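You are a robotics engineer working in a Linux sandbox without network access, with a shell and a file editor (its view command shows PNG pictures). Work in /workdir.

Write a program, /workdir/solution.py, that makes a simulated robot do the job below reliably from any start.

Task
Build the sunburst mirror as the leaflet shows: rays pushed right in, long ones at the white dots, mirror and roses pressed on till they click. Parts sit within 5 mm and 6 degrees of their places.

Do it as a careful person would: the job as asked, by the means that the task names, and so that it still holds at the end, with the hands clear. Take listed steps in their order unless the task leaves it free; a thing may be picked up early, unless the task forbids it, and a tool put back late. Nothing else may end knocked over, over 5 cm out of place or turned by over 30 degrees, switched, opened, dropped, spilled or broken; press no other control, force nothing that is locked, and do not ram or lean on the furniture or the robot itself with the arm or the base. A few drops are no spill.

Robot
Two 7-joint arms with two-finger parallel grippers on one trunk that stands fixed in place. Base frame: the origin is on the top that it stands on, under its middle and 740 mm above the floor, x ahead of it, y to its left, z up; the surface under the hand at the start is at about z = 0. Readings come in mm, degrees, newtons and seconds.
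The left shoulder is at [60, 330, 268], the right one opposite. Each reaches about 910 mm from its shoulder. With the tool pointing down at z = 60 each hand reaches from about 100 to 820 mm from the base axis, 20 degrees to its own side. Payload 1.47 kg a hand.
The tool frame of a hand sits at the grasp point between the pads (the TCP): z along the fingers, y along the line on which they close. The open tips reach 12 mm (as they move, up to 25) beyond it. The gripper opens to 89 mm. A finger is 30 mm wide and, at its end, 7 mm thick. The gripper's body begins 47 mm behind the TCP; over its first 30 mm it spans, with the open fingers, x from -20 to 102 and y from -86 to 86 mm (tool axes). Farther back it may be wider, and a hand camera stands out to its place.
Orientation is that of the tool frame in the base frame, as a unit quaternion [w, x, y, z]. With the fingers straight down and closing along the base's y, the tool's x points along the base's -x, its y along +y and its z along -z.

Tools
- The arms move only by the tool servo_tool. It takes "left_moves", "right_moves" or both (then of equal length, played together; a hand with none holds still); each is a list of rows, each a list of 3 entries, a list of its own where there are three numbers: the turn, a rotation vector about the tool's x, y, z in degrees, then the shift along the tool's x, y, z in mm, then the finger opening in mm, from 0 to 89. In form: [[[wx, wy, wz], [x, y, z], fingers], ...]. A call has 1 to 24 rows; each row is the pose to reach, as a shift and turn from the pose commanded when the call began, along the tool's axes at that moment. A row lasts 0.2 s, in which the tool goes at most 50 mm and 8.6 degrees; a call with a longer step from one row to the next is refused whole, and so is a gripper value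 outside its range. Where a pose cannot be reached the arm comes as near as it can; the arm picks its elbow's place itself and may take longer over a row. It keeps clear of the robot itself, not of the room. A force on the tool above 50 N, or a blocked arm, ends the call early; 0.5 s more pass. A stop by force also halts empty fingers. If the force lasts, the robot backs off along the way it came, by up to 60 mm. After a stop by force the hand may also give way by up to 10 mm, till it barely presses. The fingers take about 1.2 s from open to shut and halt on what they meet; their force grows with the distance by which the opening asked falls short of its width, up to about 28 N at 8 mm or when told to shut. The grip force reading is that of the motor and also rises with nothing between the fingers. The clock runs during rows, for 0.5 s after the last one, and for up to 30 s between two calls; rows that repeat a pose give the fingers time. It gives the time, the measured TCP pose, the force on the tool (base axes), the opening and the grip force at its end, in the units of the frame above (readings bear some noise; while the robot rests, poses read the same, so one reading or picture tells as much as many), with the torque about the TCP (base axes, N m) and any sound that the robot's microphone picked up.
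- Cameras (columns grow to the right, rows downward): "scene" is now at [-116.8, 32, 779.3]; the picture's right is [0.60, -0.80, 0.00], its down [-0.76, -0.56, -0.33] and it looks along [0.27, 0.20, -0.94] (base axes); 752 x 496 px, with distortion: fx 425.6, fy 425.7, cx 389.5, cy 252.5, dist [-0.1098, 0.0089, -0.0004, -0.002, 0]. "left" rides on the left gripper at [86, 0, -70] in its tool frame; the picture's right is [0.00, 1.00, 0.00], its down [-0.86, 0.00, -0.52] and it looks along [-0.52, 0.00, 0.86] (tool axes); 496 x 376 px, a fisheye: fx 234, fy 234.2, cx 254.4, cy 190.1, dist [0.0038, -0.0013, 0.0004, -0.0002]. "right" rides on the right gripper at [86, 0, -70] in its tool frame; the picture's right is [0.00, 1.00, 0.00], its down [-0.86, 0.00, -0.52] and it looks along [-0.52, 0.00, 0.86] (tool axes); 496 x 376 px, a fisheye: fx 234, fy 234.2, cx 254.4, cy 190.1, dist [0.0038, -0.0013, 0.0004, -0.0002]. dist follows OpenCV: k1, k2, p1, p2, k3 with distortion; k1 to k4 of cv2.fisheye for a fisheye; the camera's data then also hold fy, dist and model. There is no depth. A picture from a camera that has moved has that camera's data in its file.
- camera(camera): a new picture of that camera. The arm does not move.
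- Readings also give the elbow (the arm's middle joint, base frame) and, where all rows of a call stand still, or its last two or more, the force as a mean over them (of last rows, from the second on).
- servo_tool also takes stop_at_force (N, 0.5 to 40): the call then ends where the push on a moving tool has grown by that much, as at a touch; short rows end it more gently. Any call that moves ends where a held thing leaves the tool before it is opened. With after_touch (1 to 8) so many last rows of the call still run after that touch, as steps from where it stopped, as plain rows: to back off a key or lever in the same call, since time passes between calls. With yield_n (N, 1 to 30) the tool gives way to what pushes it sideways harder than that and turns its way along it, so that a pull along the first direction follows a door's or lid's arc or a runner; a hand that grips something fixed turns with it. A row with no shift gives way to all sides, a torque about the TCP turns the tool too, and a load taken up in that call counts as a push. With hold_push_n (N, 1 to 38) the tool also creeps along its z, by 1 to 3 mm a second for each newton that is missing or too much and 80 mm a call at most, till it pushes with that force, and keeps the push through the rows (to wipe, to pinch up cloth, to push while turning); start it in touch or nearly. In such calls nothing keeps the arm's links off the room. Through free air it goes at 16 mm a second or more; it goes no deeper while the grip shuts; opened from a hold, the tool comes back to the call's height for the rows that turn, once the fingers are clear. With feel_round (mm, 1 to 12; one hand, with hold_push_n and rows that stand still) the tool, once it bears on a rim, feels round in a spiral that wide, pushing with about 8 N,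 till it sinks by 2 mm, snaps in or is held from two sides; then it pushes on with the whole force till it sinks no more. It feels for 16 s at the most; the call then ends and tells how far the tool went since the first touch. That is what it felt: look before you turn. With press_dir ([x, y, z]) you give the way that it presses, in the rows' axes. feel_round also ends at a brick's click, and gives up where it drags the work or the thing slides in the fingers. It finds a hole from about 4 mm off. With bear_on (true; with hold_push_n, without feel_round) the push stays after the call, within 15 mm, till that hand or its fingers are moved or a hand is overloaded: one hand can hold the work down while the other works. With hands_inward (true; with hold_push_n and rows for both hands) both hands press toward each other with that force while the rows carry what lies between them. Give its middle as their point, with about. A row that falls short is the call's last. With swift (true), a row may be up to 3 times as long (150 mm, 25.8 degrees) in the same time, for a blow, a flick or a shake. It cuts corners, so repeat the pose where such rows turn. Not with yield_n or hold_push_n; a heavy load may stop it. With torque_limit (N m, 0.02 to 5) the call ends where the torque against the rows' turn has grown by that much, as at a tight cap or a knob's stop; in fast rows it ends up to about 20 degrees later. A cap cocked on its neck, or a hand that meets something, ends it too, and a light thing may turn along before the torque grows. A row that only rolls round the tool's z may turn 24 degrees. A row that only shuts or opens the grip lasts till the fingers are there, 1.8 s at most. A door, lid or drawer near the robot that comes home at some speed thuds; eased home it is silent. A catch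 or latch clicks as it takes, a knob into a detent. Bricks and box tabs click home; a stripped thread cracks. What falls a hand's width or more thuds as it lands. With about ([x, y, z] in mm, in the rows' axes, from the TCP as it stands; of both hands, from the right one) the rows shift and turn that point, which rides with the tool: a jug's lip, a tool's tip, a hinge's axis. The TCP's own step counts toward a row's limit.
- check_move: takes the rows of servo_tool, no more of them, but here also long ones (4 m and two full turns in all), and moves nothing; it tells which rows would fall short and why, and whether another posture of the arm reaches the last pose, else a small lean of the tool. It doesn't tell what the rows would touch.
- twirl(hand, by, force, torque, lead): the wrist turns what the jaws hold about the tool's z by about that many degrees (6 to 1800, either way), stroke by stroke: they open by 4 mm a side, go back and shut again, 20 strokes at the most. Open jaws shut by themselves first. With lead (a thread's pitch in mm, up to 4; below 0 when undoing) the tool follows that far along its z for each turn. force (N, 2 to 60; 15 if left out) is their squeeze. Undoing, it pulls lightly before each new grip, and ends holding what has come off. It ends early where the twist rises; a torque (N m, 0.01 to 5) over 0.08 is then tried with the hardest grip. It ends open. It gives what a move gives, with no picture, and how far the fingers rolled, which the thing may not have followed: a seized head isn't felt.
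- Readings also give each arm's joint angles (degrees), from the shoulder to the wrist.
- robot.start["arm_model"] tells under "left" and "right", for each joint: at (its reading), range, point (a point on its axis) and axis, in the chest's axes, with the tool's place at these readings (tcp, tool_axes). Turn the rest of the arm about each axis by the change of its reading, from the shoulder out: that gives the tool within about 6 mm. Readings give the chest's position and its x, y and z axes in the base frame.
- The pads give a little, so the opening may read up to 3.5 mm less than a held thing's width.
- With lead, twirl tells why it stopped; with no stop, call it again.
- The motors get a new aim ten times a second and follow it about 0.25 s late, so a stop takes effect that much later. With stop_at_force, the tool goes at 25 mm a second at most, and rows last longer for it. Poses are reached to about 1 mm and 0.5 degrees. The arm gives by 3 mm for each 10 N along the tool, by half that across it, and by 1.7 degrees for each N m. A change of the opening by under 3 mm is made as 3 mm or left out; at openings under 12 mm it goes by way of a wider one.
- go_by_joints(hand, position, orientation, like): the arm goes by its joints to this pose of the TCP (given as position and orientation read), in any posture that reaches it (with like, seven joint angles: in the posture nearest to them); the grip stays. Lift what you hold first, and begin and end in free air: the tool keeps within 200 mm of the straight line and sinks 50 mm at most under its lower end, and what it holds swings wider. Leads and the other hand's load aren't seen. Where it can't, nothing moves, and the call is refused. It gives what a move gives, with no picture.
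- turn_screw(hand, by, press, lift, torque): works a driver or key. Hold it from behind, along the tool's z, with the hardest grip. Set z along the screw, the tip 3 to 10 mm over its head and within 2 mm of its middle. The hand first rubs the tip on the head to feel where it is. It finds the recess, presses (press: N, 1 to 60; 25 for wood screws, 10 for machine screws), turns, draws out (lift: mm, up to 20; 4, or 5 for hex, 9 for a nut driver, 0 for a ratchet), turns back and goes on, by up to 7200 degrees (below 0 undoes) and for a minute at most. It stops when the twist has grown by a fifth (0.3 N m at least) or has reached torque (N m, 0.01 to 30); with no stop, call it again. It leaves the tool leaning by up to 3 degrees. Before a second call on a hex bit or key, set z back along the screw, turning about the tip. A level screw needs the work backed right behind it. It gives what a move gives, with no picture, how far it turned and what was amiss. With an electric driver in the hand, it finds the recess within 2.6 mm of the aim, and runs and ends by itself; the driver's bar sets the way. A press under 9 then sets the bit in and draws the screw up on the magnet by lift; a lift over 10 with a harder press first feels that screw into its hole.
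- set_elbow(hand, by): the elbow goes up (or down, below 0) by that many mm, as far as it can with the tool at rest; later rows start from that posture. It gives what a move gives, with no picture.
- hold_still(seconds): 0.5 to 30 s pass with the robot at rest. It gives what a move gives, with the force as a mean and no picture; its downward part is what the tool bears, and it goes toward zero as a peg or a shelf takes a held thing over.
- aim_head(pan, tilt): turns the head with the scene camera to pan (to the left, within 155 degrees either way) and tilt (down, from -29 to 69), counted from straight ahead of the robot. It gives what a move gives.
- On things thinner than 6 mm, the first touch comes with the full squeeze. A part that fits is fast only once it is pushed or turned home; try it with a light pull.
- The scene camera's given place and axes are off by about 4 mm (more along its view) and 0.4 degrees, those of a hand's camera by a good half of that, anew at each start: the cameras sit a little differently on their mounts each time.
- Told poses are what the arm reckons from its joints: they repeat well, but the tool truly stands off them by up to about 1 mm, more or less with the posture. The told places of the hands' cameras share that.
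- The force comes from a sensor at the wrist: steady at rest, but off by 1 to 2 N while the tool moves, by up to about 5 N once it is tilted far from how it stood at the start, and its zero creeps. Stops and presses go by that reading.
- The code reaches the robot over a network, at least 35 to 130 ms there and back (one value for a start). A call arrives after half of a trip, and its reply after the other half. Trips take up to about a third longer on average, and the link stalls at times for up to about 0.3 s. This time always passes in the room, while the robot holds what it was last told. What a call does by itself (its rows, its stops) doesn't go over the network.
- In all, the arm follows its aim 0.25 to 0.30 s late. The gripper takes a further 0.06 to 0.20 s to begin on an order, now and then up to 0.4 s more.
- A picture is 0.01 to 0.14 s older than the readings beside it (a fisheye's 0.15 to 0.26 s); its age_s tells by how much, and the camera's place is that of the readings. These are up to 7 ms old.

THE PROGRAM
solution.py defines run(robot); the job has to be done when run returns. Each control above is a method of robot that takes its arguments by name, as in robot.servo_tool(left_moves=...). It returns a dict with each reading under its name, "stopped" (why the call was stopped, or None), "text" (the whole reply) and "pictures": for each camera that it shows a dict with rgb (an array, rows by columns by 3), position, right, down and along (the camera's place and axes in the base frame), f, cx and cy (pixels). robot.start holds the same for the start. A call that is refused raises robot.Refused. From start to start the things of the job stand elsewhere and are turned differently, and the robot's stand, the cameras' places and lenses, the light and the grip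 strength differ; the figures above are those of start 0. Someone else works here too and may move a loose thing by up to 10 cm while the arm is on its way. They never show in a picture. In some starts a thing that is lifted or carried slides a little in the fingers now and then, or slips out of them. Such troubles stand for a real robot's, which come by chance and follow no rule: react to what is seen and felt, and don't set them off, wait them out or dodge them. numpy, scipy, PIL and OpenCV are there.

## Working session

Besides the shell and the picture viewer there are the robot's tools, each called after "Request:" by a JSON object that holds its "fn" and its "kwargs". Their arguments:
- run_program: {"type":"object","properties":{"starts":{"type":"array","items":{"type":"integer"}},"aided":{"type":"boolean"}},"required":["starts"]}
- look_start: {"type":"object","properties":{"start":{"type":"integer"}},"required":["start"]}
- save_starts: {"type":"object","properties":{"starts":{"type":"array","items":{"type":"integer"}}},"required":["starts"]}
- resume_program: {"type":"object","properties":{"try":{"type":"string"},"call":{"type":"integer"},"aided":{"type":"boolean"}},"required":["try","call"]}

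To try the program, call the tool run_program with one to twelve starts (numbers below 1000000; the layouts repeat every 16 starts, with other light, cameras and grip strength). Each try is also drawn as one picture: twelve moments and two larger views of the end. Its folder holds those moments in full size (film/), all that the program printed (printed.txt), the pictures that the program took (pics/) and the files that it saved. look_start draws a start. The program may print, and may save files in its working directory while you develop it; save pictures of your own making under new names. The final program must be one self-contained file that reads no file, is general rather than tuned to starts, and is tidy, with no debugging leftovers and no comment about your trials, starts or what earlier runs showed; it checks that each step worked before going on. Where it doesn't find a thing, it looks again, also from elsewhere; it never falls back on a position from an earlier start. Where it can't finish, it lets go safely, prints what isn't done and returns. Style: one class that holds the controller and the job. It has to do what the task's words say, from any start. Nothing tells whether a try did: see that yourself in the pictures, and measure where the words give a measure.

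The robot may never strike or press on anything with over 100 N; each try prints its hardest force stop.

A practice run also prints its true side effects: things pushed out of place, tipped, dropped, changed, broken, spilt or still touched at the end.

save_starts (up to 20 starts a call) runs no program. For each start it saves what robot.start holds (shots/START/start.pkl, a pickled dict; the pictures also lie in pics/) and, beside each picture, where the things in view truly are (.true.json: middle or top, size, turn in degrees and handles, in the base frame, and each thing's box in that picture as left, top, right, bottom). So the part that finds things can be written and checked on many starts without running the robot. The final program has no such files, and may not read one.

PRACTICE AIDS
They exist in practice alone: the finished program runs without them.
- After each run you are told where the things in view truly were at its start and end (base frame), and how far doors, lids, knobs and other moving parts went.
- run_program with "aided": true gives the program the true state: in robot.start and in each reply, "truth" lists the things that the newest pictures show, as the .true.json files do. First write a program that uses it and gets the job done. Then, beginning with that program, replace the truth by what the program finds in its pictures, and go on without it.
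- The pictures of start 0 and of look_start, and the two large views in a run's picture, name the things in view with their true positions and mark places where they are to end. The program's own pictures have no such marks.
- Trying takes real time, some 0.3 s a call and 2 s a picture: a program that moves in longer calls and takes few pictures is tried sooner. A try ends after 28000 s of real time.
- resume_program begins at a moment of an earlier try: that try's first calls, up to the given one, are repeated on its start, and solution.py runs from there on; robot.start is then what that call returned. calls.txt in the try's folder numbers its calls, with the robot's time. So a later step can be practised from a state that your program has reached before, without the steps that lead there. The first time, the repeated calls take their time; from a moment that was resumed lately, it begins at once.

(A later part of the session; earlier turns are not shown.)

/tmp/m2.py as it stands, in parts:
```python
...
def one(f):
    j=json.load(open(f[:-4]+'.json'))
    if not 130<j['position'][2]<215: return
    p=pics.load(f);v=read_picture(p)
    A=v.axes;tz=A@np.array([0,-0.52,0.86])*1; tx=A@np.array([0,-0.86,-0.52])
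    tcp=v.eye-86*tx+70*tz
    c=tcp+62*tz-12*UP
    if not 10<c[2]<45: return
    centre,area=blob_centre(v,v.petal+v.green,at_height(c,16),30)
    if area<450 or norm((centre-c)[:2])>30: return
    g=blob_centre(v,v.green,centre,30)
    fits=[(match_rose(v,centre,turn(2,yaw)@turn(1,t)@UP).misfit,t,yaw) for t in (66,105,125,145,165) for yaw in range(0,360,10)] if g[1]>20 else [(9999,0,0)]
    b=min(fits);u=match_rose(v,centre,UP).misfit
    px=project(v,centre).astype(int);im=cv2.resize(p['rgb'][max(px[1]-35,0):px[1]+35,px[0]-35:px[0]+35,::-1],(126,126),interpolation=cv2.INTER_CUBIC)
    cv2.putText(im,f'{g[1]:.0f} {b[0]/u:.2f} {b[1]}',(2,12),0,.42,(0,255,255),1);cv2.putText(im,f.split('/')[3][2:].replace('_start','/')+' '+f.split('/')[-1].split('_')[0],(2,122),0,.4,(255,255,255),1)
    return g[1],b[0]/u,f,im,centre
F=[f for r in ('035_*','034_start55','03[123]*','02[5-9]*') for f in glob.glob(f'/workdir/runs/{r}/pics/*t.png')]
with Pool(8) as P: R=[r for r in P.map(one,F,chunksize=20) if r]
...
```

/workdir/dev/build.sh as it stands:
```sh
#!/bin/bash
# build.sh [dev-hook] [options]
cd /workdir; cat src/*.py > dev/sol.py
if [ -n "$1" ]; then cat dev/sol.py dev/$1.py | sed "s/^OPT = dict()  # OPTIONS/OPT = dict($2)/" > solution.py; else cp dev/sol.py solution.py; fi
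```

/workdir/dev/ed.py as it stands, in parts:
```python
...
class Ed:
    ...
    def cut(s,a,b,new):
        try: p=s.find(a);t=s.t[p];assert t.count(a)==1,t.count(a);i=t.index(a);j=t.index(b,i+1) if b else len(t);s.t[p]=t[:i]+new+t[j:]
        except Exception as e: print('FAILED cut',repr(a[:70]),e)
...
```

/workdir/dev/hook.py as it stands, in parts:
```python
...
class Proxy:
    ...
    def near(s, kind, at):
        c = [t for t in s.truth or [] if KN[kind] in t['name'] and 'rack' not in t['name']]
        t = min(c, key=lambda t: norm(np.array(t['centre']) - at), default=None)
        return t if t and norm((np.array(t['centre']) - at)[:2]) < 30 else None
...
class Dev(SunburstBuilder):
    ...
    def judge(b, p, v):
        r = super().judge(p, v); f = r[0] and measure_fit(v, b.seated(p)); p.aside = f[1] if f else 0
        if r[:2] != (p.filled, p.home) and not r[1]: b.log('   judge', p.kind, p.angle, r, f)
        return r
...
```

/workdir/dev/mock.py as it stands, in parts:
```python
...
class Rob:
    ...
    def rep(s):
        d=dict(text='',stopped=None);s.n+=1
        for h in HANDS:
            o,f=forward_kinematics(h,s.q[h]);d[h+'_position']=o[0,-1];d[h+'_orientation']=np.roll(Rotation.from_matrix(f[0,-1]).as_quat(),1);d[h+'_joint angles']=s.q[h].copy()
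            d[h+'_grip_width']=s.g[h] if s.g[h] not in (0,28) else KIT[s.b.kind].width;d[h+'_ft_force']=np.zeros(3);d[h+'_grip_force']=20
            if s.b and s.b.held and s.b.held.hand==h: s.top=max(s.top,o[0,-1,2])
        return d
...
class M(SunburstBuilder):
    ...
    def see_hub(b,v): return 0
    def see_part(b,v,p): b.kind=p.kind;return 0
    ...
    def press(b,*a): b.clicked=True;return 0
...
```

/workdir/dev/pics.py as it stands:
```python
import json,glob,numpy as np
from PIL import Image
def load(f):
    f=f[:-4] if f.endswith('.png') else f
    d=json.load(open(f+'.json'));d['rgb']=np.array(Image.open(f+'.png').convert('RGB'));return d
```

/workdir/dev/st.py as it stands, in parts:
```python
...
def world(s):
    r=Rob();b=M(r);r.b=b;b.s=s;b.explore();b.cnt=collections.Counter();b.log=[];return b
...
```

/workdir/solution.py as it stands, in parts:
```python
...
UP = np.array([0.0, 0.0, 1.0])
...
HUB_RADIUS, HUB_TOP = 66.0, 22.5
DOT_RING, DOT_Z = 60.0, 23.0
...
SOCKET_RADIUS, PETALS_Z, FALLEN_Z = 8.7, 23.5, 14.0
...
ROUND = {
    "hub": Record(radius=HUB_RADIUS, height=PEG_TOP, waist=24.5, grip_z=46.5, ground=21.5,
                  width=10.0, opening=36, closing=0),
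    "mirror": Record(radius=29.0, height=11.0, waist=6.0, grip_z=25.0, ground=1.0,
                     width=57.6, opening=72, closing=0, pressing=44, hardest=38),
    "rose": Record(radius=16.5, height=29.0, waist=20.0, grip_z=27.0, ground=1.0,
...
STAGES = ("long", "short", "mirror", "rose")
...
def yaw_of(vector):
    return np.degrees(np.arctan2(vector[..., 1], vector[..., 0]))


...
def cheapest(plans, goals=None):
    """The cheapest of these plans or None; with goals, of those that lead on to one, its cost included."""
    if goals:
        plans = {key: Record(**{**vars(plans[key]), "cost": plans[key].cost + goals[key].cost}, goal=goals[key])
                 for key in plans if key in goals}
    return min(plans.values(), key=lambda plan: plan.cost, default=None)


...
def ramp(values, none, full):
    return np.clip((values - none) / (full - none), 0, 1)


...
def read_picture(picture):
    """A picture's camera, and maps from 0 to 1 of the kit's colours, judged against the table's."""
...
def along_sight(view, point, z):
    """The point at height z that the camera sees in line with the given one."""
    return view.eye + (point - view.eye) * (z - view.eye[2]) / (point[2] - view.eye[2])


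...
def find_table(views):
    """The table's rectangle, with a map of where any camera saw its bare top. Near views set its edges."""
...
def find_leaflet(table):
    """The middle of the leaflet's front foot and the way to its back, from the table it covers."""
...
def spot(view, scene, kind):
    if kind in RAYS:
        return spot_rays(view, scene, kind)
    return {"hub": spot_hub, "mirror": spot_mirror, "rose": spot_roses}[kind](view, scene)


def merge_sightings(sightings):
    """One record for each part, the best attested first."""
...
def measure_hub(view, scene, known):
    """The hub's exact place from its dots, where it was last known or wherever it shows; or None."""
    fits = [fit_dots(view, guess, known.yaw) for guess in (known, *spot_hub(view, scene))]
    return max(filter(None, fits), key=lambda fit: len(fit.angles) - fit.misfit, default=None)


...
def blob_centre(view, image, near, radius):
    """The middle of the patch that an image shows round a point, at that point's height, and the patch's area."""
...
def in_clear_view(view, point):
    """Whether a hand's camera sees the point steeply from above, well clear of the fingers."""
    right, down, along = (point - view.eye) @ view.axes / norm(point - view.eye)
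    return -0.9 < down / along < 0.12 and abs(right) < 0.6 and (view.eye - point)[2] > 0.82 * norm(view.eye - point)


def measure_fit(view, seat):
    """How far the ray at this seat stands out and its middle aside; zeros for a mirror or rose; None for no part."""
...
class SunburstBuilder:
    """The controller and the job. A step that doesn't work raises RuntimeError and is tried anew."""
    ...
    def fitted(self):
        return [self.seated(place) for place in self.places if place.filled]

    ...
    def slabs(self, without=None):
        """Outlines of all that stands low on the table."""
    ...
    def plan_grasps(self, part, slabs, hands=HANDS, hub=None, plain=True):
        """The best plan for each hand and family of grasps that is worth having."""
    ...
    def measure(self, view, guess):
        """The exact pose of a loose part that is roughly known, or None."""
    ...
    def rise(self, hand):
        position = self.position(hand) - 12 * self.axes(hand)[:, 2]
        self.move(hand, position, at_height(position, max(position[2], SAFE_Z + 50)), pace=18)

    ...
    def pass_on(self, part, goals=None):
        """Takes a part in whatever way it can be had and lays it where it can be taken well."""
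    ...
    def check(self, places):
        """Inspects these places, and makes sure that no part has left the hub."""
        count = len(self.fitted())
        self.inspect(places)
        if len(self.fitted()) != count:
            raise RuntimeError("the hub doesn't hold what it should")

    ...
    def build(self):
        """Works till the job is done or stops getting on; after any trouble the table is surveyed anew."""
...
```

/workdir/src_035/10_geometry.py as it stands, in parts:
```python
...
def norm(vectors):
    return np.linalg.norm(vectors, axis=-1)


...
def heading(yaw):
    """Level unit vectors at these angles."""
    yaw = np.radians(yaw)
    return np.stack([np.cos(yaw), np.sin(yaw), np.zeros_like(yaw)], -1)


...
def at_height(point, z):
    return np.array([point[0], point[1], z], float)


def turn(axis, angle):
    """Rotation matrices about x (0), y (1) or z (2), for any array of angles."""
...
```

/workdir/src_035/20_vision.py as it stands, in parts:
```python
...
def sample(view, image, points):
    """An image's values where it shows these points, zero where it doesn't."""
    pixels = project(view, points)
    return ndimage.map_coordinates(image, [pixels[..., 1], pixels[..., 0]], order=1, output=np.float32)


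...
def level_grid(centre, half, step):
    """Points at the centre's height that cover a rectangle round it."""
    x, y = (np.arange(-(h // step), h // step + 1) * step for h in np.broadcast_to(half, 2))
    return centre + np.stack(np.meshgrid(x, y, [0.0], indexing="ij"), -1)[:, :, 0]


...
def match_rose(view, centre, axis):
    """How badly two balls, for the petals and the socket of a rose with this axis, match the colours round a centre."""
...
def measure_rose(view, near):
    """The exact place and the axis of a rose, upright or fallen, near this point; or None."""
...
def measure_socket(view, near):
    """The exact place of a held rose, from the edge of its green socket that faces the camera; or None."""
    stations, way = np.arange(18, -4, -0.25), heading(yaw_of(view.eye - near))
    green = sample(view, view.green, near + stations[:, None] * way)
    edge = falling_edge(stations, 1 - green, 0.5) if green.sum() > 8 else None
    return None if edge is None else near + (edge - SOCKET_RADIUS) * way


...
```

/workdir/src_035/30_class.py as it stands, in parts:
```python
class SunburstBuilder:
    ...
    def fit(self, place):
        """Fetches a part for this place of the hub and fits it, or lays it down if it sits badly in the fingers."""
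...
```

View /tmp/m66b.png

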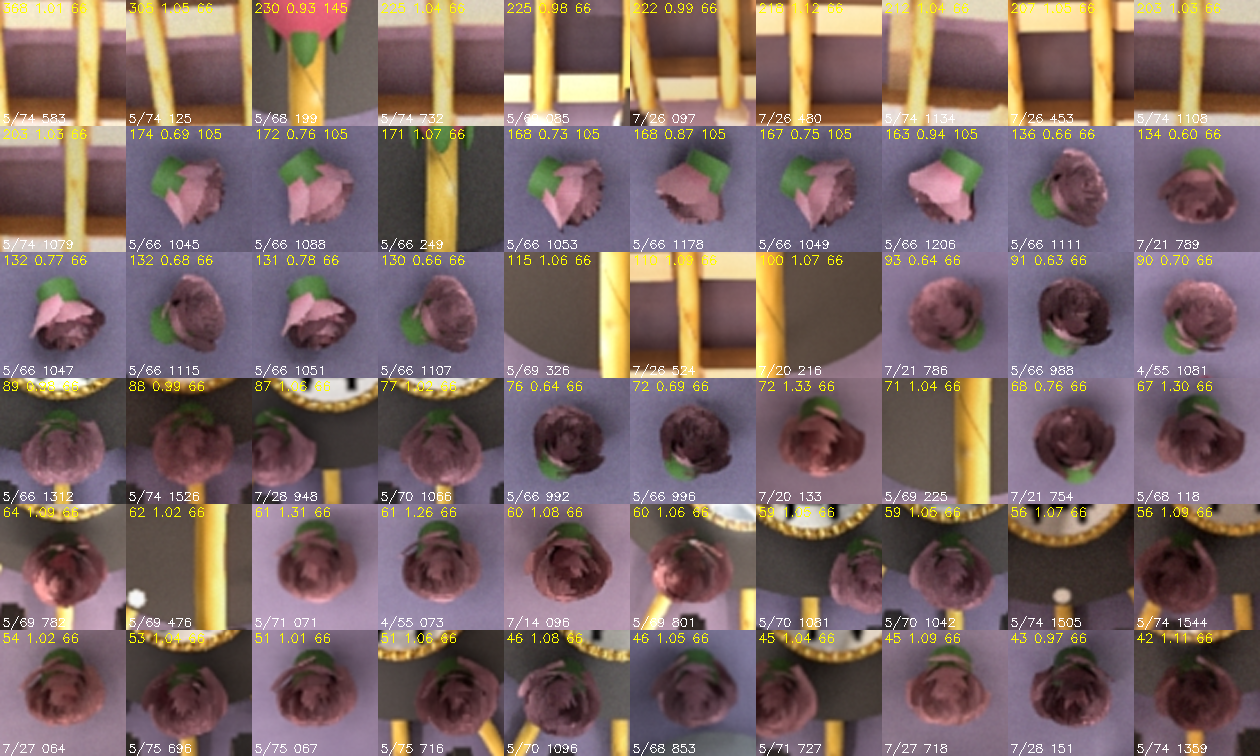

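```bash
cd /workdir && grep -c PRESS runs/03[04]_*/log.txt | tr '\n' ' '; cat > /tmp/m3.py <<'EOF'
import sys,glob,json,numpy as np,cv2
sys.path.insert(0,'/workdir');sys.path.insert(0,'/workdir/dev')
from solution import *
import pics
np.set_printoptions(precision=1,suppress=True,linewidth=200)
from multiprocessing import Pool
def one(l):
    s,r=l.split(':');h=np.array(r.split('|')[0].split(),float);out=[]
    fs=sorted(glob.glob(f'/workdir/runs/03[05]_start{s}/pics/*t.png'),key=lambda f:int(f.split('/')[-1].split('_')[0]))
    sc=Record(table=find_table([read_picture(pics.load(f)) for f in fs[2:10]]),racks={},tall=[]);sc.leaflet=find_leaflet(sc.table)
    for f in fs[-(22 if s=='66' else 9):]:
        p=pics.load(f)
        if not (250 if s!='66' else 190)<p['position'][2]<380: continue
        v=read_picture(p);hub=measure_hub(v,sc,Record(kind='hub',at=np.array([*h[:2],0]),yaw=h[2]))
        if not hub: continue
        for a in (0,120,240):
            at=hub.at+48*heading(hub.yaw+a)+HUB_TOP*UP
            if not in_clear_view(v,at): continue
            old=measure_fit(v,Record(kind='rose',at=at)) is not None
            c,A=blob_centre(v,ramp(v.blush,.17,.23),at+PETALS_Z*UP,19);c2,A2=blob_centre(v,ramp(v.blush,.19,.25),at+20*UP,19)
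            out.append(f"{f.split('/')[-1].split('_')[0]}/{a}{'+' if old else '-'}{norm((c-at)[:2]):.1f}({A:.0f}),{norm((c2-at)[:2]):.1f}({A2:.0f})")
    return s+': '+' '.join(out)
with Pool(2) as P: print('\n'.join(P.map(one,list(open('/tmp/end035.txt'))+list(open('/tmp/end030.txt'))[:6])))
EOF
time timeout 200 dev/py /tmp/m3.py; sed -n 100,118p src/30_class.py; grep -n "def outline" -A12 src/10_geometry.py
```

```text
runs/030_start32/log.txt:0 runs/030_start33/log.txt:0 runs/030_start34/log.txt:0 runs/030_start35/log.txt:0 runs/030_start36/log.txt:0 runs/030_start37/log.txt:0 runs/030_start39/log.txt:0 runs/030_start41/log.txt:0 runs/030_start42/log.txt:0 runs/030_start45/log.txt:0 runs/030_start46/log.txt:0 runs/030_start47/log.txt:0 runs/034_start38/log.txt:0 runs/034_start40/log.txt:0 runs/034_start43/log.txt:0 runs/034_start44/log.txt:0 runs/034_start48/log.txt:0 runs/034_start50/log.txt:0 runs/034_start51/log.txt:0 runs/034_start52/log.txt:0 runs/034_start55/log.txt:0 runs/034_start57/log.txt:0 runs/034_start58/log.txt:0 runs/034_start61/log.txt:0 64: 707/0-24.0(26),26.4(6) 707/120+2.0(837),3.2(833) 707/240+0.5(920),0.5(927) 751/0+1.0(929),0.7(935) 751/120+0.8(887),1.6(878) 751/240+0.8(899),0.6(892) 753/0+2.0(734),3.6(705) 753/120+2.2(832),1.8(809) 755/0+2.3(662),4.3(615) 755/120+1.5(745),2.4(716) 757/120+2.8(794),4.6(801) 757/240+2.7(762),4.7(761) 759/0+1.1(822),2.8(822) 759/240+1.6(780),3.7(777)
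65: 855/0+2.6(790),2.3(794) 855/120+1.5(684),3.1(677) 855/240+2.2(704),4.3(697) 857/0+1.5(836),3.1(828) 857/120+0.5(860),1.4(864) 857/240+2.8(793),4.4(794) 872/0+0.7(766),3.1(764) 872/120+0.1(788),1.7(798) 872/240+0.8(821),3.2(819) 888/0+1.4(841),2.8(835) 888/120+0.7(845),1.6(851) 888/240+2.8(801),4.4(802) 890/0+0.8(785),3.1(781) 890/120+0.3(778),1.9(784) 890/240+1.5(829),3.8(826) 892/0+1.6(771),1.7(763) 892/120+3.1(753),1.8(745) 892/240+2.2(801),1.7(801) 894/0+2.8(774),2.6(775) 894/120+2.2(745),2.4(737) 894/240+2.1(734),3.9(728)
66: 1235/0+7.6(730),8.0(734) 1235/120-27.2(21),27.5(6) 1235/240+0.5(930),1.3(928) 1252/0+10.8(902),11.2(906) 1252/120-26.9(17),22.2(3) 1252/240+1.0(945),1.7(943) 1272/0+10.9(904),11.2(906) 1272/120-27.7(24),32.4(7) 1272/240+0.9(943),1.6(942) 1285/0+11.6(874),11.8(896) 1285/120-12.0(7),10.3(2) 1285/240+1.1(905),0.7(924) 1301/0+11.4(868),10.2(860) 1301/120+0.4(938),0.5(945) 1301/240+1.3(906),2.5(896) 1303/0+10.3(639),10.9(595) 1303/120+0.9(796),1.8(780) 1303/240+1.7(746),0.5(737) 1305/0+11.0(799),12.4(799) 1305/120+1.4(774),3.6(763) 1305/240+1.0(728),3.3(718) 1307/0+10.1(818),7.9(812) 1307/120+1.1(807),2.1(813) 1307/240+1.9(820),4.3(810) 1309/0+10.6(749),8.8(741) 1309/120+0.9(896),0.3(902) 1309/240+2.4(788),4.0(779) 1325/0+10.4(680),10.6(643) 1325/120+1.3(837),1.4(821) 1325/240+2.3(802),0.8(795) 1327/120+1.0(788),2.8(780) 1327/240+1.9(780),3.5(776) 1329/0+10.2(814),8.1(808) 1329/120+0.8(827),1.7(830) 1329/240+1.2(801),3.7(796) 1331/0+9.0(728),9.1(731) 1331/120+2.6(767),4.6(769) 1333/0+11.3(810),12.8(806) 1333/120+1.0(794),3.2(788) 1333/240+1.3(751),3.6(745) 1357/0+11.1(760),9.3(752) 1357/120+0.9(906),0.4(910) 1357/240+1.5(830),3.1(828) 1359/0+10.6(683),10.9(633) 1359/120+1.1(790),1.5(776) 1359/240+1.4(707),0.4(697) 1361/0+10.6(811),12.1(812) 1361/120+0.9(784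),3.2(780) 1361/240+2.2(720),4.5(707) 1363/0+9.2(721),9.2(725) 1363/120+2.7(761),4.7(766) 1365/0+10.5(812),8.4(807) 1365/120+0.9(754),2.2(758) 1365/240+2.0(792),4.4(781)
67: 809/0+0.4(964),1.6(956) 809/120+0.8(947),0.8(943) 809/240+1.1(983),1.0(987) 811/120+3.1(806),5.1(810) 811/240+3.4(811),5.4(816) 813/0+2.2(810),3.5(803) 813/240+1.0(839),2.8(830) 815/0+3.0(781),5.0(776) 815/120+0.9(792),1.9(798) 815/240+3.0(728),5.3(719) 817/0+2.7(822),4.4(825) 817/120+3.0(752),4.9(749) 819/0+1.8(750),0.3(740) 819/120+2.3(635),5.0(599) 819/240+1.2(841),2.5(828) 821/0+2.9(809),4.5(814) 821/120+3.1(750),5.1(750) 823/120+3.1(801),5.2(803) 823/240+3.3(827),5.2(832) 825/0+2.1(843),3.0(835) 825/240+1.0(793),3.0(780)
68: 895/0+3.1(889),4.3(886) 895/120+1.3(962),2.4(960) 895/240+2.0(971),1.8(976) 897/0+3.3(858),4.9(862) 897/240+3.4(837),5.1(843) 899/120+2.2(886),3.6(892) 899/240+1.2(799),3.1(795) 901/0+2.7(818),4.6(805) 901/120+2.9(858),1.3(854) 901/240+3.2(736),5.2(700) 903/0+2.6(881),3.1(876) 903/120+2.9(800),4.0(778) 905/0+3.0(852),4.6(859) 905/240+3.1(832),4.9(835) 907/0+2.7(927),2.8(917) 907/120+2.9(774),4.1(752) 909/120+3.0(825),4.7(829) 909/240+2.0(776),3.9(774) 911/0+2.7(1002),2.2(1011) 911/120+3.0(842),4.9(831) 911/240+2.0(838),3.6(838)
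69: 839/0+0.8(784),2.4(773) 839/120+1.2(746),3.6(725) 839/240+2.9(869),1.4(867) 854/0+3.1(814),4.9(816) 854/120+1.8(755),3.7(755) 856/0+2.4(718),3.1(725) 856/120+0.8(768),2.7(760) 856/240+3.2(671),5.6(664) 858/0+2.5(803),5.0(800) 858/120+1.6(775),2.6(783) 858/240+1.2(746),3.7(739) 860/0+0.7(889),1.7(884) 860/240+1.5(718),3.3(692) 862/0+3.7(756),5.6(761) 862/120+2.6(705),4.7(702) 864/0+2.5(769),4.9(765) 864/120+2.1(739),3.0(748) 864/240+0.7(791),2.0(788) 866/0+3.1(826),4.8(823) 866/120+1.6(875),2.5(882) 866/240+0.5(870),2.1(873)
70: 1110/0+2.1(794),3.7(789) 1110/120+2.0(884),3.9(879) 1110/240+2.0(967),1.7(976) 1112/0+0.5(932),1.0(937) 1112/120+2.7(856),4.5(848) 1112/240+2.5(848),4.0(849) 1128/0+0.5(937),1.1(943) 1128/120+2.8(868),4.5(858) 1128/240+2.4(817),4.0(817) 1130/0+0.6(858),1.2(863) 1130/120+2.2(786),4.5(783) 1130/240+1.6(840),3.8(840) 1132/0+0.8(805),2.0(788) 1132/120+3.1(841),1.4(833) 1132/240+2.5(699),5.0(662) 1136/0+1.4(685),3.6(680) 1136/120+2.6(787),4.3(778) 1136/240+2.2(839),1.2(839) 1140/0+2.3(802),4.2(805) 1140/240+3.2(787),5.1(789) 1142/0+0.4(859),1.4(846) 1142/120+2.2(963),1.9(966) 1142/240+1.2(882),3.1(868)
71: 767/0+2.2(858),3.8(849) 767/120+4.6(771),6.1(771) 767/240+2.5(965),1.7(966) 783/0+3.2(784),5.2(790) 783/240+3.0(809),4.8(813) 799/0+0.9(819),1.4(822) 799/120+3.3(803),5.4(796) 799/240+2.0(842),4.4(840) 801/0+3.1(782),5.1(787) 801/240+3.3(769),5.2(774) 803/0+3.1(781),5.1(787) 803/240+3.0(793),4.9(795) 805/0+1.5(843),2.7(842) 805/120+2.2(918),2.1(908) 807/120+3.9(815),5.4(812) 807/240+1.3(840),2.1(839)
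72: 860/0+1.0(928),0.9(934) 860/120+1.3(836),3.2(828) 860/240+2.2(776),3.7(775) 876/0+0.7(875),1.7(871) 876/120+1.8(822),3.9(809) 876/240+1.7(936),0.9(943) 895/0+0.9(903),1.4(906) 895/120+1.8(798),3.7(788) 895/240+3.0(764),4.4(762) 897/0+1.8(803),3.7(810) 897/120+2.0(794),4.2(798) 899/120+1.2(836),2.3(833) 899/240+2.6(728),3.8(712) 901/0+2.4(780),4.3(778) 901/240+1.9(843),3.3(845) 903/0+0.8(720),2.1(726) 903/120+0.8(819),3.2(815) 903/240+2.5(768),4.5(767)
73: 922/120+2.4(935),2.2(933) 922/240+2.6(727),4.2(720) 939/0+1.8(852),3.8(845) 939/120+3.0(786),5.1(782) 939/240+1.4(790),1.1(790) 941/120+1.4(862),2.2(860) 941/240+2.0(762),3.6(754) 943/0+3.5(632),5.7(590) 943/120+2.3(861),1.0(859) 943/240+1.3(797),3.4(779) 945/0+2.4(704),4.2(676) 945/120+2.5(852),1.1(852) 945/240+1.8(724),4.0(716) 947/120+2.3(910),2.5(912) 947/240+1.5(823),2.5(819) 949/0+2.2(855),4.2(863) 949/240+3.0(781),4.8(782) 951/0+2.0(935),1.0(940) 951/120+3.4(791),5.0(786) 951/240+1.9(796),3.9(790)
74: 1539/0+3.7(644),6.0(627) 1539/120+1.9(846),3.8(838) 1539/240+3.9(869),2.4(869) 1541/120+2.6(815),3.0(813) 1541/240+3.2(862),4.2(862) 1556/0+2.7(858),4.5(851) 1556/120+2.7(976),2.0(984) 1556/240+4.2(796),5.5(790) 1558/0+2.4(880),2.2(873) 1558/240+4.2(757),5.2(754) 1560/0+2.8(840),4.2(850) 1560/120+4.7(746),6.7(748) 1562/0+2.8(755),5.2(753) 1562/120+2.0(798),0.8(801) 1562/240+3.5(857),5.5(845) 1564/120+2.0(849),2.9(848) 1564/240+3.8(894),4.3(892)
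75: 709/0+0.5(811),1.2(814) 709/120+2.5(775),4.9(765) 709/240+1.5(774),3.9(764) 713/0+3.1(751),5.1(756) 713/240+2.0(846),3.9(853) 730/0+1.0(944),0.4(956) 730/120+2.0(868),3.8(865) 730/240+0.9(865),2.5(866) 732/0+2.1(778),4.5(776) 732/120+3.2(759),5.3(750) 732/240+2.0(779),2.0(784) 734/0+2.9(745),5.0(750) 734/240+2.4(815),4.3(819) 736/0+3.2(667),5.4(567) 736/120+2.1(770),3.7(759) 738/0+0.9(873),2.8(867) 738/120+2.5(923),2.1(927) 738/240+0.3(844),1.3(841)
32: 737/0-25.5(39),26.1(10) 737/120+2.0(797),4.4(795) 737/240+1.4(827),0.8(830) 785/0+1.6(962),1.5(968) 785/120+1.5(991),2.2(985) 785/240+0.8(949),1.2(944) 787/0+2.7(780),3.2(700) 787/120+3.0(866),2.6(842) 789/120+3.3(806),5.0(814) 789/240+2.8(816),4.7(816) 791/240+1.7(815),0.6(820) 793/0+2.2(885),2.7(885) 793/120+2.7(874),4.5(861) 793/240+0.6(878),1.4(869)
33: 816/0+2.8(780),5.0(774) 816/120+2.1(814),1.6(809) 816/240+4.4(799),6.6(794) 832/0+3.6(815),5.7(821) 832/120+3.3(792),5.1(795) 834/0+2.0(823),4.2(815) 834/120+1.2(784),1.3(781) 834/240+3.8(810),5.9(812) 851/0+2.3(782),4.5(775) 851/120+2.1(848),0.7(845) 851/240+3.0(816),5.4(814) 853/0+4.1(779),6.1(784) 853/120+3.6(801),5.3(803) 855/120+2.7(928),2.3(920) 855/240+2.8(857),4.4(857) 857/0+0.6(813),2.3(816) 857/240+3.3(852),4.3(852)
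34: 951/0+1.7(881),3.7(879) 951/120+1.9(821),0.4(825) 976/0+2.6(953),4.5(939) 976/120+2.9(970),2.4(972) 976/240-32.5(35),32.2(9) 1005/0+0.4(982),1.5(977) 1005/120+1.1(953),2.2(945) 1005/240+3.1(1019),2.9(1021) 1007/0+3.9(729),5.5(672) 1007/240+3.4(881),3.3(871) 1009/0+1.8(835),3.7(842) 1009/120+3.0(847),4.5(851) 1011/120+2.6(844),4.0(846) 1011/240+3.8(883),5.5(887)
35: 853/0+3.5(793),5.3(798) 853/120+1.4(798),3.4(802) 855/0+2.1(862),4.2(865) 855/120+2.0(779),2.4(786) 855/240+1.6(856),3.9(855) 857/0+3.0(958),3.0(958) 857/120+0.6(869),2.2(866) 857/240+2.5(849),4.3(838) 859/0+2.9(884),4.7(872) 859/120+1.1(865),2.7(865) 859/240+1.1(947),0.4(954) 875/0+2.4(849),4.5(847) 875/120+2.1(802),1.7(811) 875/240+1.7(858),3.9(855) 877/0+2.3(913),1.9(910) 877/240+2.0(784),3.6(769) 879/0+2.5(829),4.2(833) 879/120+2.2(777),4.1(779) 881/120+2.1(845),3.9(845) 881/240+2.0(848),3.9(853)
36: 789/120+1.8(800),3.6(805) 789/240+1.5(782),3.4(789) 792/0+3.2(797),5.3(776) 792/120+1.2(916),0.9(917) 792/240+1.2(790),2.6(788) 808/0+3.0(814),5.0(805) 808/120+1.6(967),1.0(976) 808/240+0.9(812),2.3(810) 811/0+1.4(848),2.7(845) 811/120+1.4(883),1.2(886) 811/240+0.4(862),2.1(836) 813/0+2.4(824),4.3(830) 813/240+2.5(790),4.4(795) 815/0+2.8(724),4.4(725) 815/120+1.5(786),2.5(767) 817/0+2.5(756),4.7(750) 817/120+1.6(803),0.1(803) 817/240+2.1(639),4.9(600) 820/0+2.8(775),4.9(769) 820/120+1.3(814),3.7(814) 820/240+0.6(793),1.2(801)
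37: 874/0+2.1(901),1.2(899) 874/120+1.5(881),0.2(873) 874/240-26.1(6),0.0(0) 901/0+1.9(932),2.9(922) 901/120+1.7(934),1.6(934) 901/240+1.0(912),0.8(922) 903/0+2.2(796),0.9(794) 903/120+1.3(771),1.4(762) 903/240+1.5(711),3.9(691) 905/0+2.3(791),3.2(790) 905/120+0.9(731),2.1(710) 907/120+3.3(752),5.2(756) 907/240+2.1(757),4.2(764) 909/0+1.5(851),3.1(845) 909/120+2.2(743),3.6(733) 909/240+1.4(869),1.3(871)

    def fitted(self):
        return [self.seated(place) for place in self.places if place.filled]

    def fixed_slabs(self):
        feet = [(np.zeros(2), np.zeros(2), 52.0, 40.0)]
        for base in SHOULDER.values():
            feet += [(base[:2], base[:2], 64.0, 14.0), (base[:2], base[:2] - (75, 0), 24.0, 70.0)]
        return sum(self.scene.racks.values(), feet)

    def slabs(self, without=None):
        """Outlines of all that stands low on the table."""
        parts = [self.hub, *self.loose, *self.fitted()]
        slabs = [slab for part in parts if part is not without for slab in outline(part)]
        if without is not self.hub:
            pegs = self.hub.at + PEG_RING * heading(self.hub.yaw + np.arange(0, 360, 60))
            slabs += [(peg[:2], peg[:2], 3.0, PEG_TOP) for peg in pegs]
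        return slabs + self.fixed_slabs()

226:def outline(part):
227-    """A part as upright slabs with round ends: (start, end, radius, top), in the plane."""
228-    if part.kind in ROUND:
229-        shape, centre = ROUND[part.kind], part.at[:2]
230-        return [(centre, centre, shape.radius, HUB_TOP if part.kind == "hub" else part.at[2] + shape.height)]
231-    ray = RAYS[part.kind]
232-    head = part.at + ray.head_at * part.axis
233-    return [(part.at[:2], head[:2], ROD_RADIUS, head[2] + ROD_RADIUS),
234-            (head[:2], head[:2], ray.head_radius + 1, head[2] + ray.head_radius)]
235-
236-
237-def lane(seat):
238-    """The slabs over which a ray and the fingers pass on the way to its seat."""
real	0m25.812s
user	0m47.367s
sys	0m0.788s
```

```bash
cd /workdir && cat > /tmp/e2.py <<'EOF'
import sys
sys.path.insert(0,'/workdir/dev')
from ed import Ed
with Ed() as e:
    e.cut('def measure_rose(view, near):','def measure_socket(','''def measure_rose(view, near, axis):
    """The exact place and the axis of a rose near this point, or None. While its socket is hidden it keeps this axis."""
    ground = HUB_TOP * UP * (near[2] > HUB_TOP / 2)
    view = Record(**{**vars(view), "eye": view.eye - ground})
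    centre, area = blob_centre(view, view.petal + view.green, at_height(near, 16), 30)
    if area < 450:
        return None
    socket, steep = blob_centre(view, view.green, centre, 30)[1], view.eye[2] > norm((view.eye - centre)[:2]) + 16
    lying = [turn(2, yaw) @ turn(1, tilt) @ UP for tilt in (66, 105, 125, 145, 165) for yaw in range(0, 360, 10)]
    rose = min((match_rose(view, centre, way) for way in (lying if socket > 50 else [axis])), key=lambda fit: fit.misfit)
    likely = axis[2] < 0.9 or socket > 110 and steep
    if rose.misfit >= (1 if likely else 0.8) * match_rose(view, centre, UP).misfit:
        rose = Record(at=at_height(blob_centre(view, view.rose, at_height(near, PETALS_Z), 23)[0], 0), axis=UP)
    return Record(at=rose.at + ground, axis=rose.axis)


''')
EOF
sed -n 1,40p dev/ed.py
cat > /tmp/m4.py <<'EOF'
exec(open('/tmp/m2.py').read().split('F=[f for')[0].replace("130<j['position'][2]<215","40<j['position'][2]<215").replace("10<c[2]<45","14<c[2]<36").replace("    g=blob_centre","    if sample(v,v.gold,level_grid(centre,15,2.)).mean()>.05: return\n    g=blob_centre").replace("{b[1]}'","{np.degrees(np.arccos((v.eye-centre)[2]/norm(v.eye-centre))):.0f}'").replace("g[1]>20","g[1]>45"))
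F=[f for r in ('030_*','034_*','035_*') for f in glob.glob(f'/workdir/runs/{r}/pics/*t.png')]
with Pool(2) as P: R=[r for r in P.map(one,F,chunksize=20) if r]
R.sort(key=lambda r:-r[0]);print(len(F),len(R))
T=[r[3] for r in R[:50]]
cv2.imwrite('/tmp/m66c.png',np.vstack([np.hstack(T[i:i+10]) for i in range(0,50,10)]))
EOF
time timeout 250 dev/py /tmp/m4.py
```

```text
import glob
class Ed:
    def __init__(s): s.t={p:open(p).read() for p in sorted(glob.glob('/workdir/src/*.py'))+['/workdir/dev/hook.py','/workdir/dev/mock.py']}
    def find(s,a):
        c=[p for p in s.t if a in s.t[p] and 'src' in p] or [p for p in s.t if a in s.t[p]];assert len(c)==1,c;return c[0]
    def rep(s,a,b,n=1):
        try: p=s.find(a);assert n==0 or s.t[p].count(a)==n,s.t[p].count(a);s.t[p]=s.t[p].replace(a,b)
        except Exception as e: print('FAILED rep',repr(a[:70]),e)
    def cut(s,a,b,new):
        try: p=s.find(a);t=s.t[p];assert t.count(a)==1,t.count(a);i=t.index(a);j=t.index(b,i+1) if b else len(t);s.t[p]=t[:i]+new+t[j:]
        except Exception as e: print('FAILED cut',repr(a[:70]),e)
    def __enter__(s): return s
    def __exit__(s,e,*_):
        for p,t in s.t.items(): open(p,'w').write(t)
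5463 191
real	0m33.709s
user	0m47.465s
sys	0m10.342s
```

View /tmp/m66c.png

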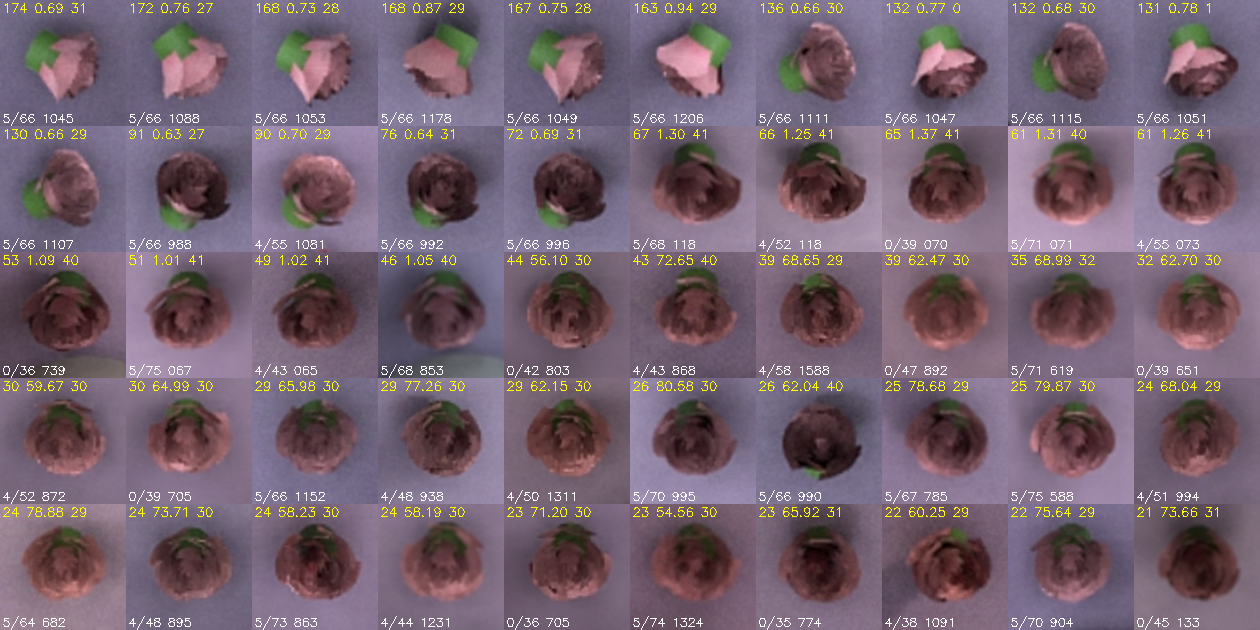

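```bash
cd /workdir && cat > /tmp/e2.py <<'EOF'
import sys
sys.path.insert(0,'/workdir/dev')
from ed import Ed
with Ed() as e:
    e.cut('def measure_rose(view, near):','def measure_socket(','''def measure_rose(view, guess, axis):
    """The exact place and the axis of a roughly known rose, or None. While its socket is hidden it keeps this axis."""
    ground = HUB_TOP * UP * is_on_hub(guess)
    view = Record(**{**vars(view), "eye": view.eye - ground})
    centre, area = blob_centre(view, view.petal + view.green, at_height(guess.at, 16), 30)
    if area < 450:
        return None
    socket = blob_centre(view, view.green, centre, 30)[1]
    lying = [turn(2, yaw) @ turn(1, tilt) @ UP for tilt in (66, 105, 125, 145, 165) for yaw in range(0, 360, 10)]
    fits = [match_rose(view, centre, way) for way in (lying if socket > 50 else [axis])]
    rose = min(fits, key=lambda fit: fit.misfit)
    if rose.misfit >= (1 if axis[2] < 0.9 or socket > 110 else 0.85) * match_rose(view, centre, UP).misfit:
        rose = Record(at=at_height(blob_centre(view, view.rose, at_height(guess.at, PETALS_Z), 23)[0], 0), axis=UP)
    return Record(at=rose.at + ground, axis=rose.axis)


''')
    e.rep('''def lean_of(part):''','''def is_on_hub(part):
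    return part.kind == "rose" and part.at[2] > HUB_TOP / 2


def lean_of(part):''')
    e.rep('''        depth, ground, opening = shape.grip_z - shape.waist, max(part.at[2], 0) + shape.ground, shape.width
''','''        ground = max(part.at[2], HUB_TOP * is_on_hub(part)) + shape.ground
        depth, opening = shape.grip_z - shape.waist, shape.width
''')
    e.rep('''    """How far the ray at this seat stands out and its middle aside; zeros for a mirror or rose; None for no part."""
    if seat.kind == "rose":
        petals = ramp(sample(view, view.blush, level_grid(seat.at + 20 * UP, 9, 1.0)), 0.17, 0.23)
        return (0, 0) if petals.mean() > 0.4 else None
''','''    """How far the part at this seat is off it, for a ray outward and aside; None for no part."""
    if seat.kind == "rose":
        petals = ramp(view.blush, 0.17, 0.23)
        if sample(view, petals, level_grid(seat.at + 20 * UP, 9, 1.0)).mean() < 0.4:
            return None
        return tuple((blob_centre(view, petals, seat.at + PETALS_Z * UP, 19)[0] - seat.at)[:2])
''')
    e.rep('''        if place.kind in ROUND:
            return True, place.home, 0.0
''','''        if place.kind in ROUND:
            return place.home or np.hypot(*fit) < OFF_PEG, place.home, 0.0
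''')
    e.rep('''ROOMY = 7.0''','''OFF_PEG = 6.0  # a rose that is seen this far from its peg stands beside it
ROOMY = 7.0''')
    e.rep('''            parts = merge_sightings([seen for view in views for seen in spot(view, self.scene, kind)
''','''            parts = merge_sightings([seen for view in views for seen in self.sightings(view, kind)
''')
    e.rep('''    def is_fitted(self, view, seen, place):''','''    def sightings(self, view, kind):
        """Roughly where a view shows things of a kind. A rose may stand on the table or on the hub."""
        found = spot(view, self.scene, kind)
        for seen in found if kind == "rose" else ():
            on_hub = along_sight(view, seen.at + 19 * UP, HUB_TOP + 19) - 19 * UP
            if norm((on_hub - self.hub.at)[:2]) < DOT_RING:
                seen.at = on_hub
        return found

    def is_fitted(self, view, seen, place):''')
    e.rep('along_sight(view, part.at + 19 * UP, 19)','along_sight(view, part.at + 19 * UP, seen.at[2] + 19)')
    e.rep('[*spot(view, self.scene, part.kind), part]','[*self.sightings(view, part.kind), part]')
    e.rep('self.measure(view, guess)','self.measure(view, guess, part)')
    e.rep('''    def measure(self, view, guess):
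        """The exact pose of a loose part that is roughly known, or None."""''','''    def measure(self, view, guess, part):
        """The exact pose of a loose part from a guess at it, or None."""''')
    e.rep('return measure_rose(view, guess.at)','return measure_rose(view, guess, part.axis)')
    e.rep('''        if any(part.kind in ROUND for part in self.fitted()):
            self.fit(place)
''','''        if any(map(is_on_hub, self.loose)):
            self.pass_on(next(filter(is_on_hub, self.loose)))
        elif any(part.kind in ROUND for part in self.fitted()):
            self.fit(place)
''')
    e.rep('''        place.home = self.press(hand, top[2], shape.hardest) < 1 or self.clicked
        self.rise(hand)
        self.check([place])
''','''        short = self.press(hand, top[2], shape.hardest)
        place.home, place.pushes = self.clicked, place.pushes + 1
        self.rise(hand)
        self.check([place])
        place.home |= short < 1 and place.pushes > 1  # it is right down on its peg, so its click went unheard
''')
EOF
dev/py /tmp/e2.py; dev/build.sh; grep -n "measure_rose\|self.measure(\|spot(view" solution.py; grep -n "def measure\b\|def measure(\|measure_rose" dev/hook.py dev/mock.py
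cat > /tmp/m5.py <<'EOF'
import sys,glob,json,numpy as np,cv2
sys.path.insert(0,'/workdir');sys.path.insert(0,'/workdir/dev')
from st import *
import solution as S
d='/workdir/runs/035_start66/pics/'
V=lambda n:read_picture(pics.load(glob.glob(d+f'{n}_*.png')[0]))
b=world(2)
fs=sorted(glob.glob(d+'*t.png'),key=lambda f:int(f.split('/')[-1].split('_')[0]))
b.scene.table=find_table([read_picture(pics.load(f)) for f in fs[2:10]]);b.scene.leaflet=find_leaflet(b.scene.table)
b.hub=Record(kind='hub',at=np.array([336.,340,0]),yaw=21.)
for p in b.places: p.filled=p.home=p.kind!='rose' or p.angle==0
b.stages_begun=list(STAGES);b.loose=[];b.site=Record(kind='hub',at=b.hub.at,yaw=21.,steps=[])
see=lambda v,p:S.SunburstBuilder.see_part(b,v,p)
for at,ns in (((271,-35),(988,990,992,994,996)),((268,-37),(1045,1047,1049,1051,1053,1088)),((230,-36),(1107,1109,1111,1113,1115)),((232,-36),(1178,)),((210,-83),(1206,)),((280,-169),(1152,))):
    p=Record(kind='rose',at=np.array([*at,0.]),axis=UP,yaw=0.)
    for n in ns:
        m=see(V(n),p);pl=cheapest(b.plan_grasps(p,b.slabs(without=p),plain=False));print(n,p.at,round(yaw_of(p.axis)),round(np.degrees(np.arccos(p.axis[2]))),round(m,1),pl and (pl.hand,pl.style.pitch,round(pl.cost)))
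for n in (1235,1252,1272,1285,1301):
    v=V(n);S.SunburstBuilder.see_hub(b,v);print(n,b.hub.at,[S.SunburstBuilder.judge(b,p,v) for p in b.places[-3:]],[(s.at,any(b.is_fitted(v,s,p) for p in b.places)) for s in b.sightings(v,'rose')])
    p=Record(kind='rose',at=np.array([305,355,22.5]),axis=UP,yaw=0.);m=see(v,p);pl=cheapest(b.plan_grasps(p,b.slabs(without=p),plain=False));print('   ',p.at,p.axis,pl and (pl.hand,pl.style,pl.cost))
EOF
dev/py /tmp/m5.py
```

```text
692:def spot(view, scene, kind):
929:def measure_rose(view, guess, axis):
1385:        found = spot(view, self.scene, kind)
1433:            seen = near and self.measure(view, guess, part)
1447:            return measure_rose(view, guess, part.axis)
988 [273 -34 -6] 40 66 10.2 ('left', 28, 56)
990 [272 -34 -6] 40 66 0.4 ('left', 28, 56)
992 [273 -34 -6] 40 66 0.8 ('left', 28, 56)
994 [271 -34 -6] 40 66 1.9 ('left', 28, 55)
996 [273 -34 -6] 40 66 1.6 ('left', 28, 56)
1045 [272 -35 -6] 20 105 13.3 ('left', 28, 70)
1047 [272 -35 -6] 40 66 9.8 ('left', 28, 56)
1049 [272 -35 -6] 20 105 9.8 ('left', 28, 71)
1051 [271 -35 -6] 40 66 9.6 ('left', 28, 55)
1053 [272 -36 -6] 20 105 9.4 ('left', 28, 70)
1088 [272 -36 -6] 30 105 2.1 ('left', 28, 62)
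1107 [228 -35 -6] 150 66 9.9 ('right', -24, 49)
1109 [228 -34 -6] 150 66 0.8 ('right', -24, 49)
1111 [229 -34 -6] 150 66 1.3 ('right', -24, 48)
1113 [228 -34 -6] 150 66 0.7 ('right', -24, 49)
1115 [229 -35 -6] 160 66 1.7 ('right', 28, 54)
1178 [229 -34 -6] 150 105 13.9 ('right', -24, 48)
1206 [215 -82 -6] 20 105 13.0 ('right', -24, 35)
1152 [277 -168 0] 0 0 3.0 ('left', 0, 7)
1235 [333 338 0] [(True, True, 0.0), (np.False_, False, 0.0), (False, False, 0.0)] [(([378., 354., 22]), True), (([303., 367., 22]), False)]
 [304 367 22] [0 0 1] ('right', namespace(spin=120, pitch=14, roll=0, slide=0, family=0, plain=False, cost=9.799999999999999), np.float64(31.12588445798372))
1252 [334 338 0] [(True, True, 0.0), (np.False_, False, 0.0), (False, False, 0.0)] [(([299., 358., 22]), False), (([380., 354., 22]), True)]
 [300 358 22] [0 0 1] ('right', namespace(spin=120, pitch=14, roll=0, slide=0, family=0, plain=False, cost=9.799999999999999), np.float64(35.12569400631503))
1272 [334 338 0] [(True, True, 0.0), (np.False_, False, 0.0), (False, False, 0.0)] [(([301., 358., 22]), False), (([380., 354., 22]), True)]
 [300 358 22] [0 0 1] ('right', namespace(spin=120, pitch=14, roll=0, slide=0, family=0, plain=False, cost=9.799999999999999), np.float64(34.84946675294698))
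1285 [334 338 0] [(True, True, 0.0), (np.False_, False, 0.0), (False, False, 0.0)] [(([379., 354., 22]), True), (([300., 358., 22]), False), (([312., 226., 0]), False), (([330., 194., 0]), False), (([280., 178., 0]), False), (([308., 156., 0]), False)]
 [301 358 22] [0 0 1] ('left', namespace(spin=330, pitch=-14, roll=0, slide=0, family=0, plain=False, cost=9.799999999999999), np.float64(35.98651312133754))
1301 [334 339 0] [(True, True, 0.0), (np.False_, False, 0.0), (np.True_, False, 0.0)] [(([326., 293., 22]), False), (([300., 361., 22]), False), (([379., 359., 22]), True)]
 [301 358 22] [0 0 1] ('left', namespace(spin=330, pitch=0, roll=0, slide=0, family=0, plain=True, cost=0.0), np.float64(35.935944268701526))
```

```bash
cd /workdir && dev/build.sh && python3 /tmp/lint.py && awk 'length>120' solution.py | wc -l && cat >> solution.py <<'EOF'


class T(SunburstBuilder):
    n = 0
    def stage(s):
        return next((p.kind for p in s.places[12:15] if not p.home), "done")
    def press_on(s, place, hand, axes):
        s.n += 1
        if s.n == 3:
            s.held.at = s.held.at + (13 * heading(s.hub.yaw + place.angle + 60)) @ axes
        try:
            return super().press_on(place, hand, axes)
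        finally:
            print(s.state["t"], "press_on", place)
    def press_home(s, place):
        print("press_home", place)
        return super().press_home(place)
    def take(s, part, plan):
        print(s.state["t"], "take", part.kind, part.at.round(), plan.hand, plan.style.pitch)
        return super().take(part, plan)


def run(robot):
    T(robot).build()
    raise SystemError("experiment only")
EOF
```

```text
unused globals ['run']
unused methods ['__init__']
unused fields {'white', 'lean'}
no doc ['best_fit', 'misfit', '__init__', 'spare']
0
```

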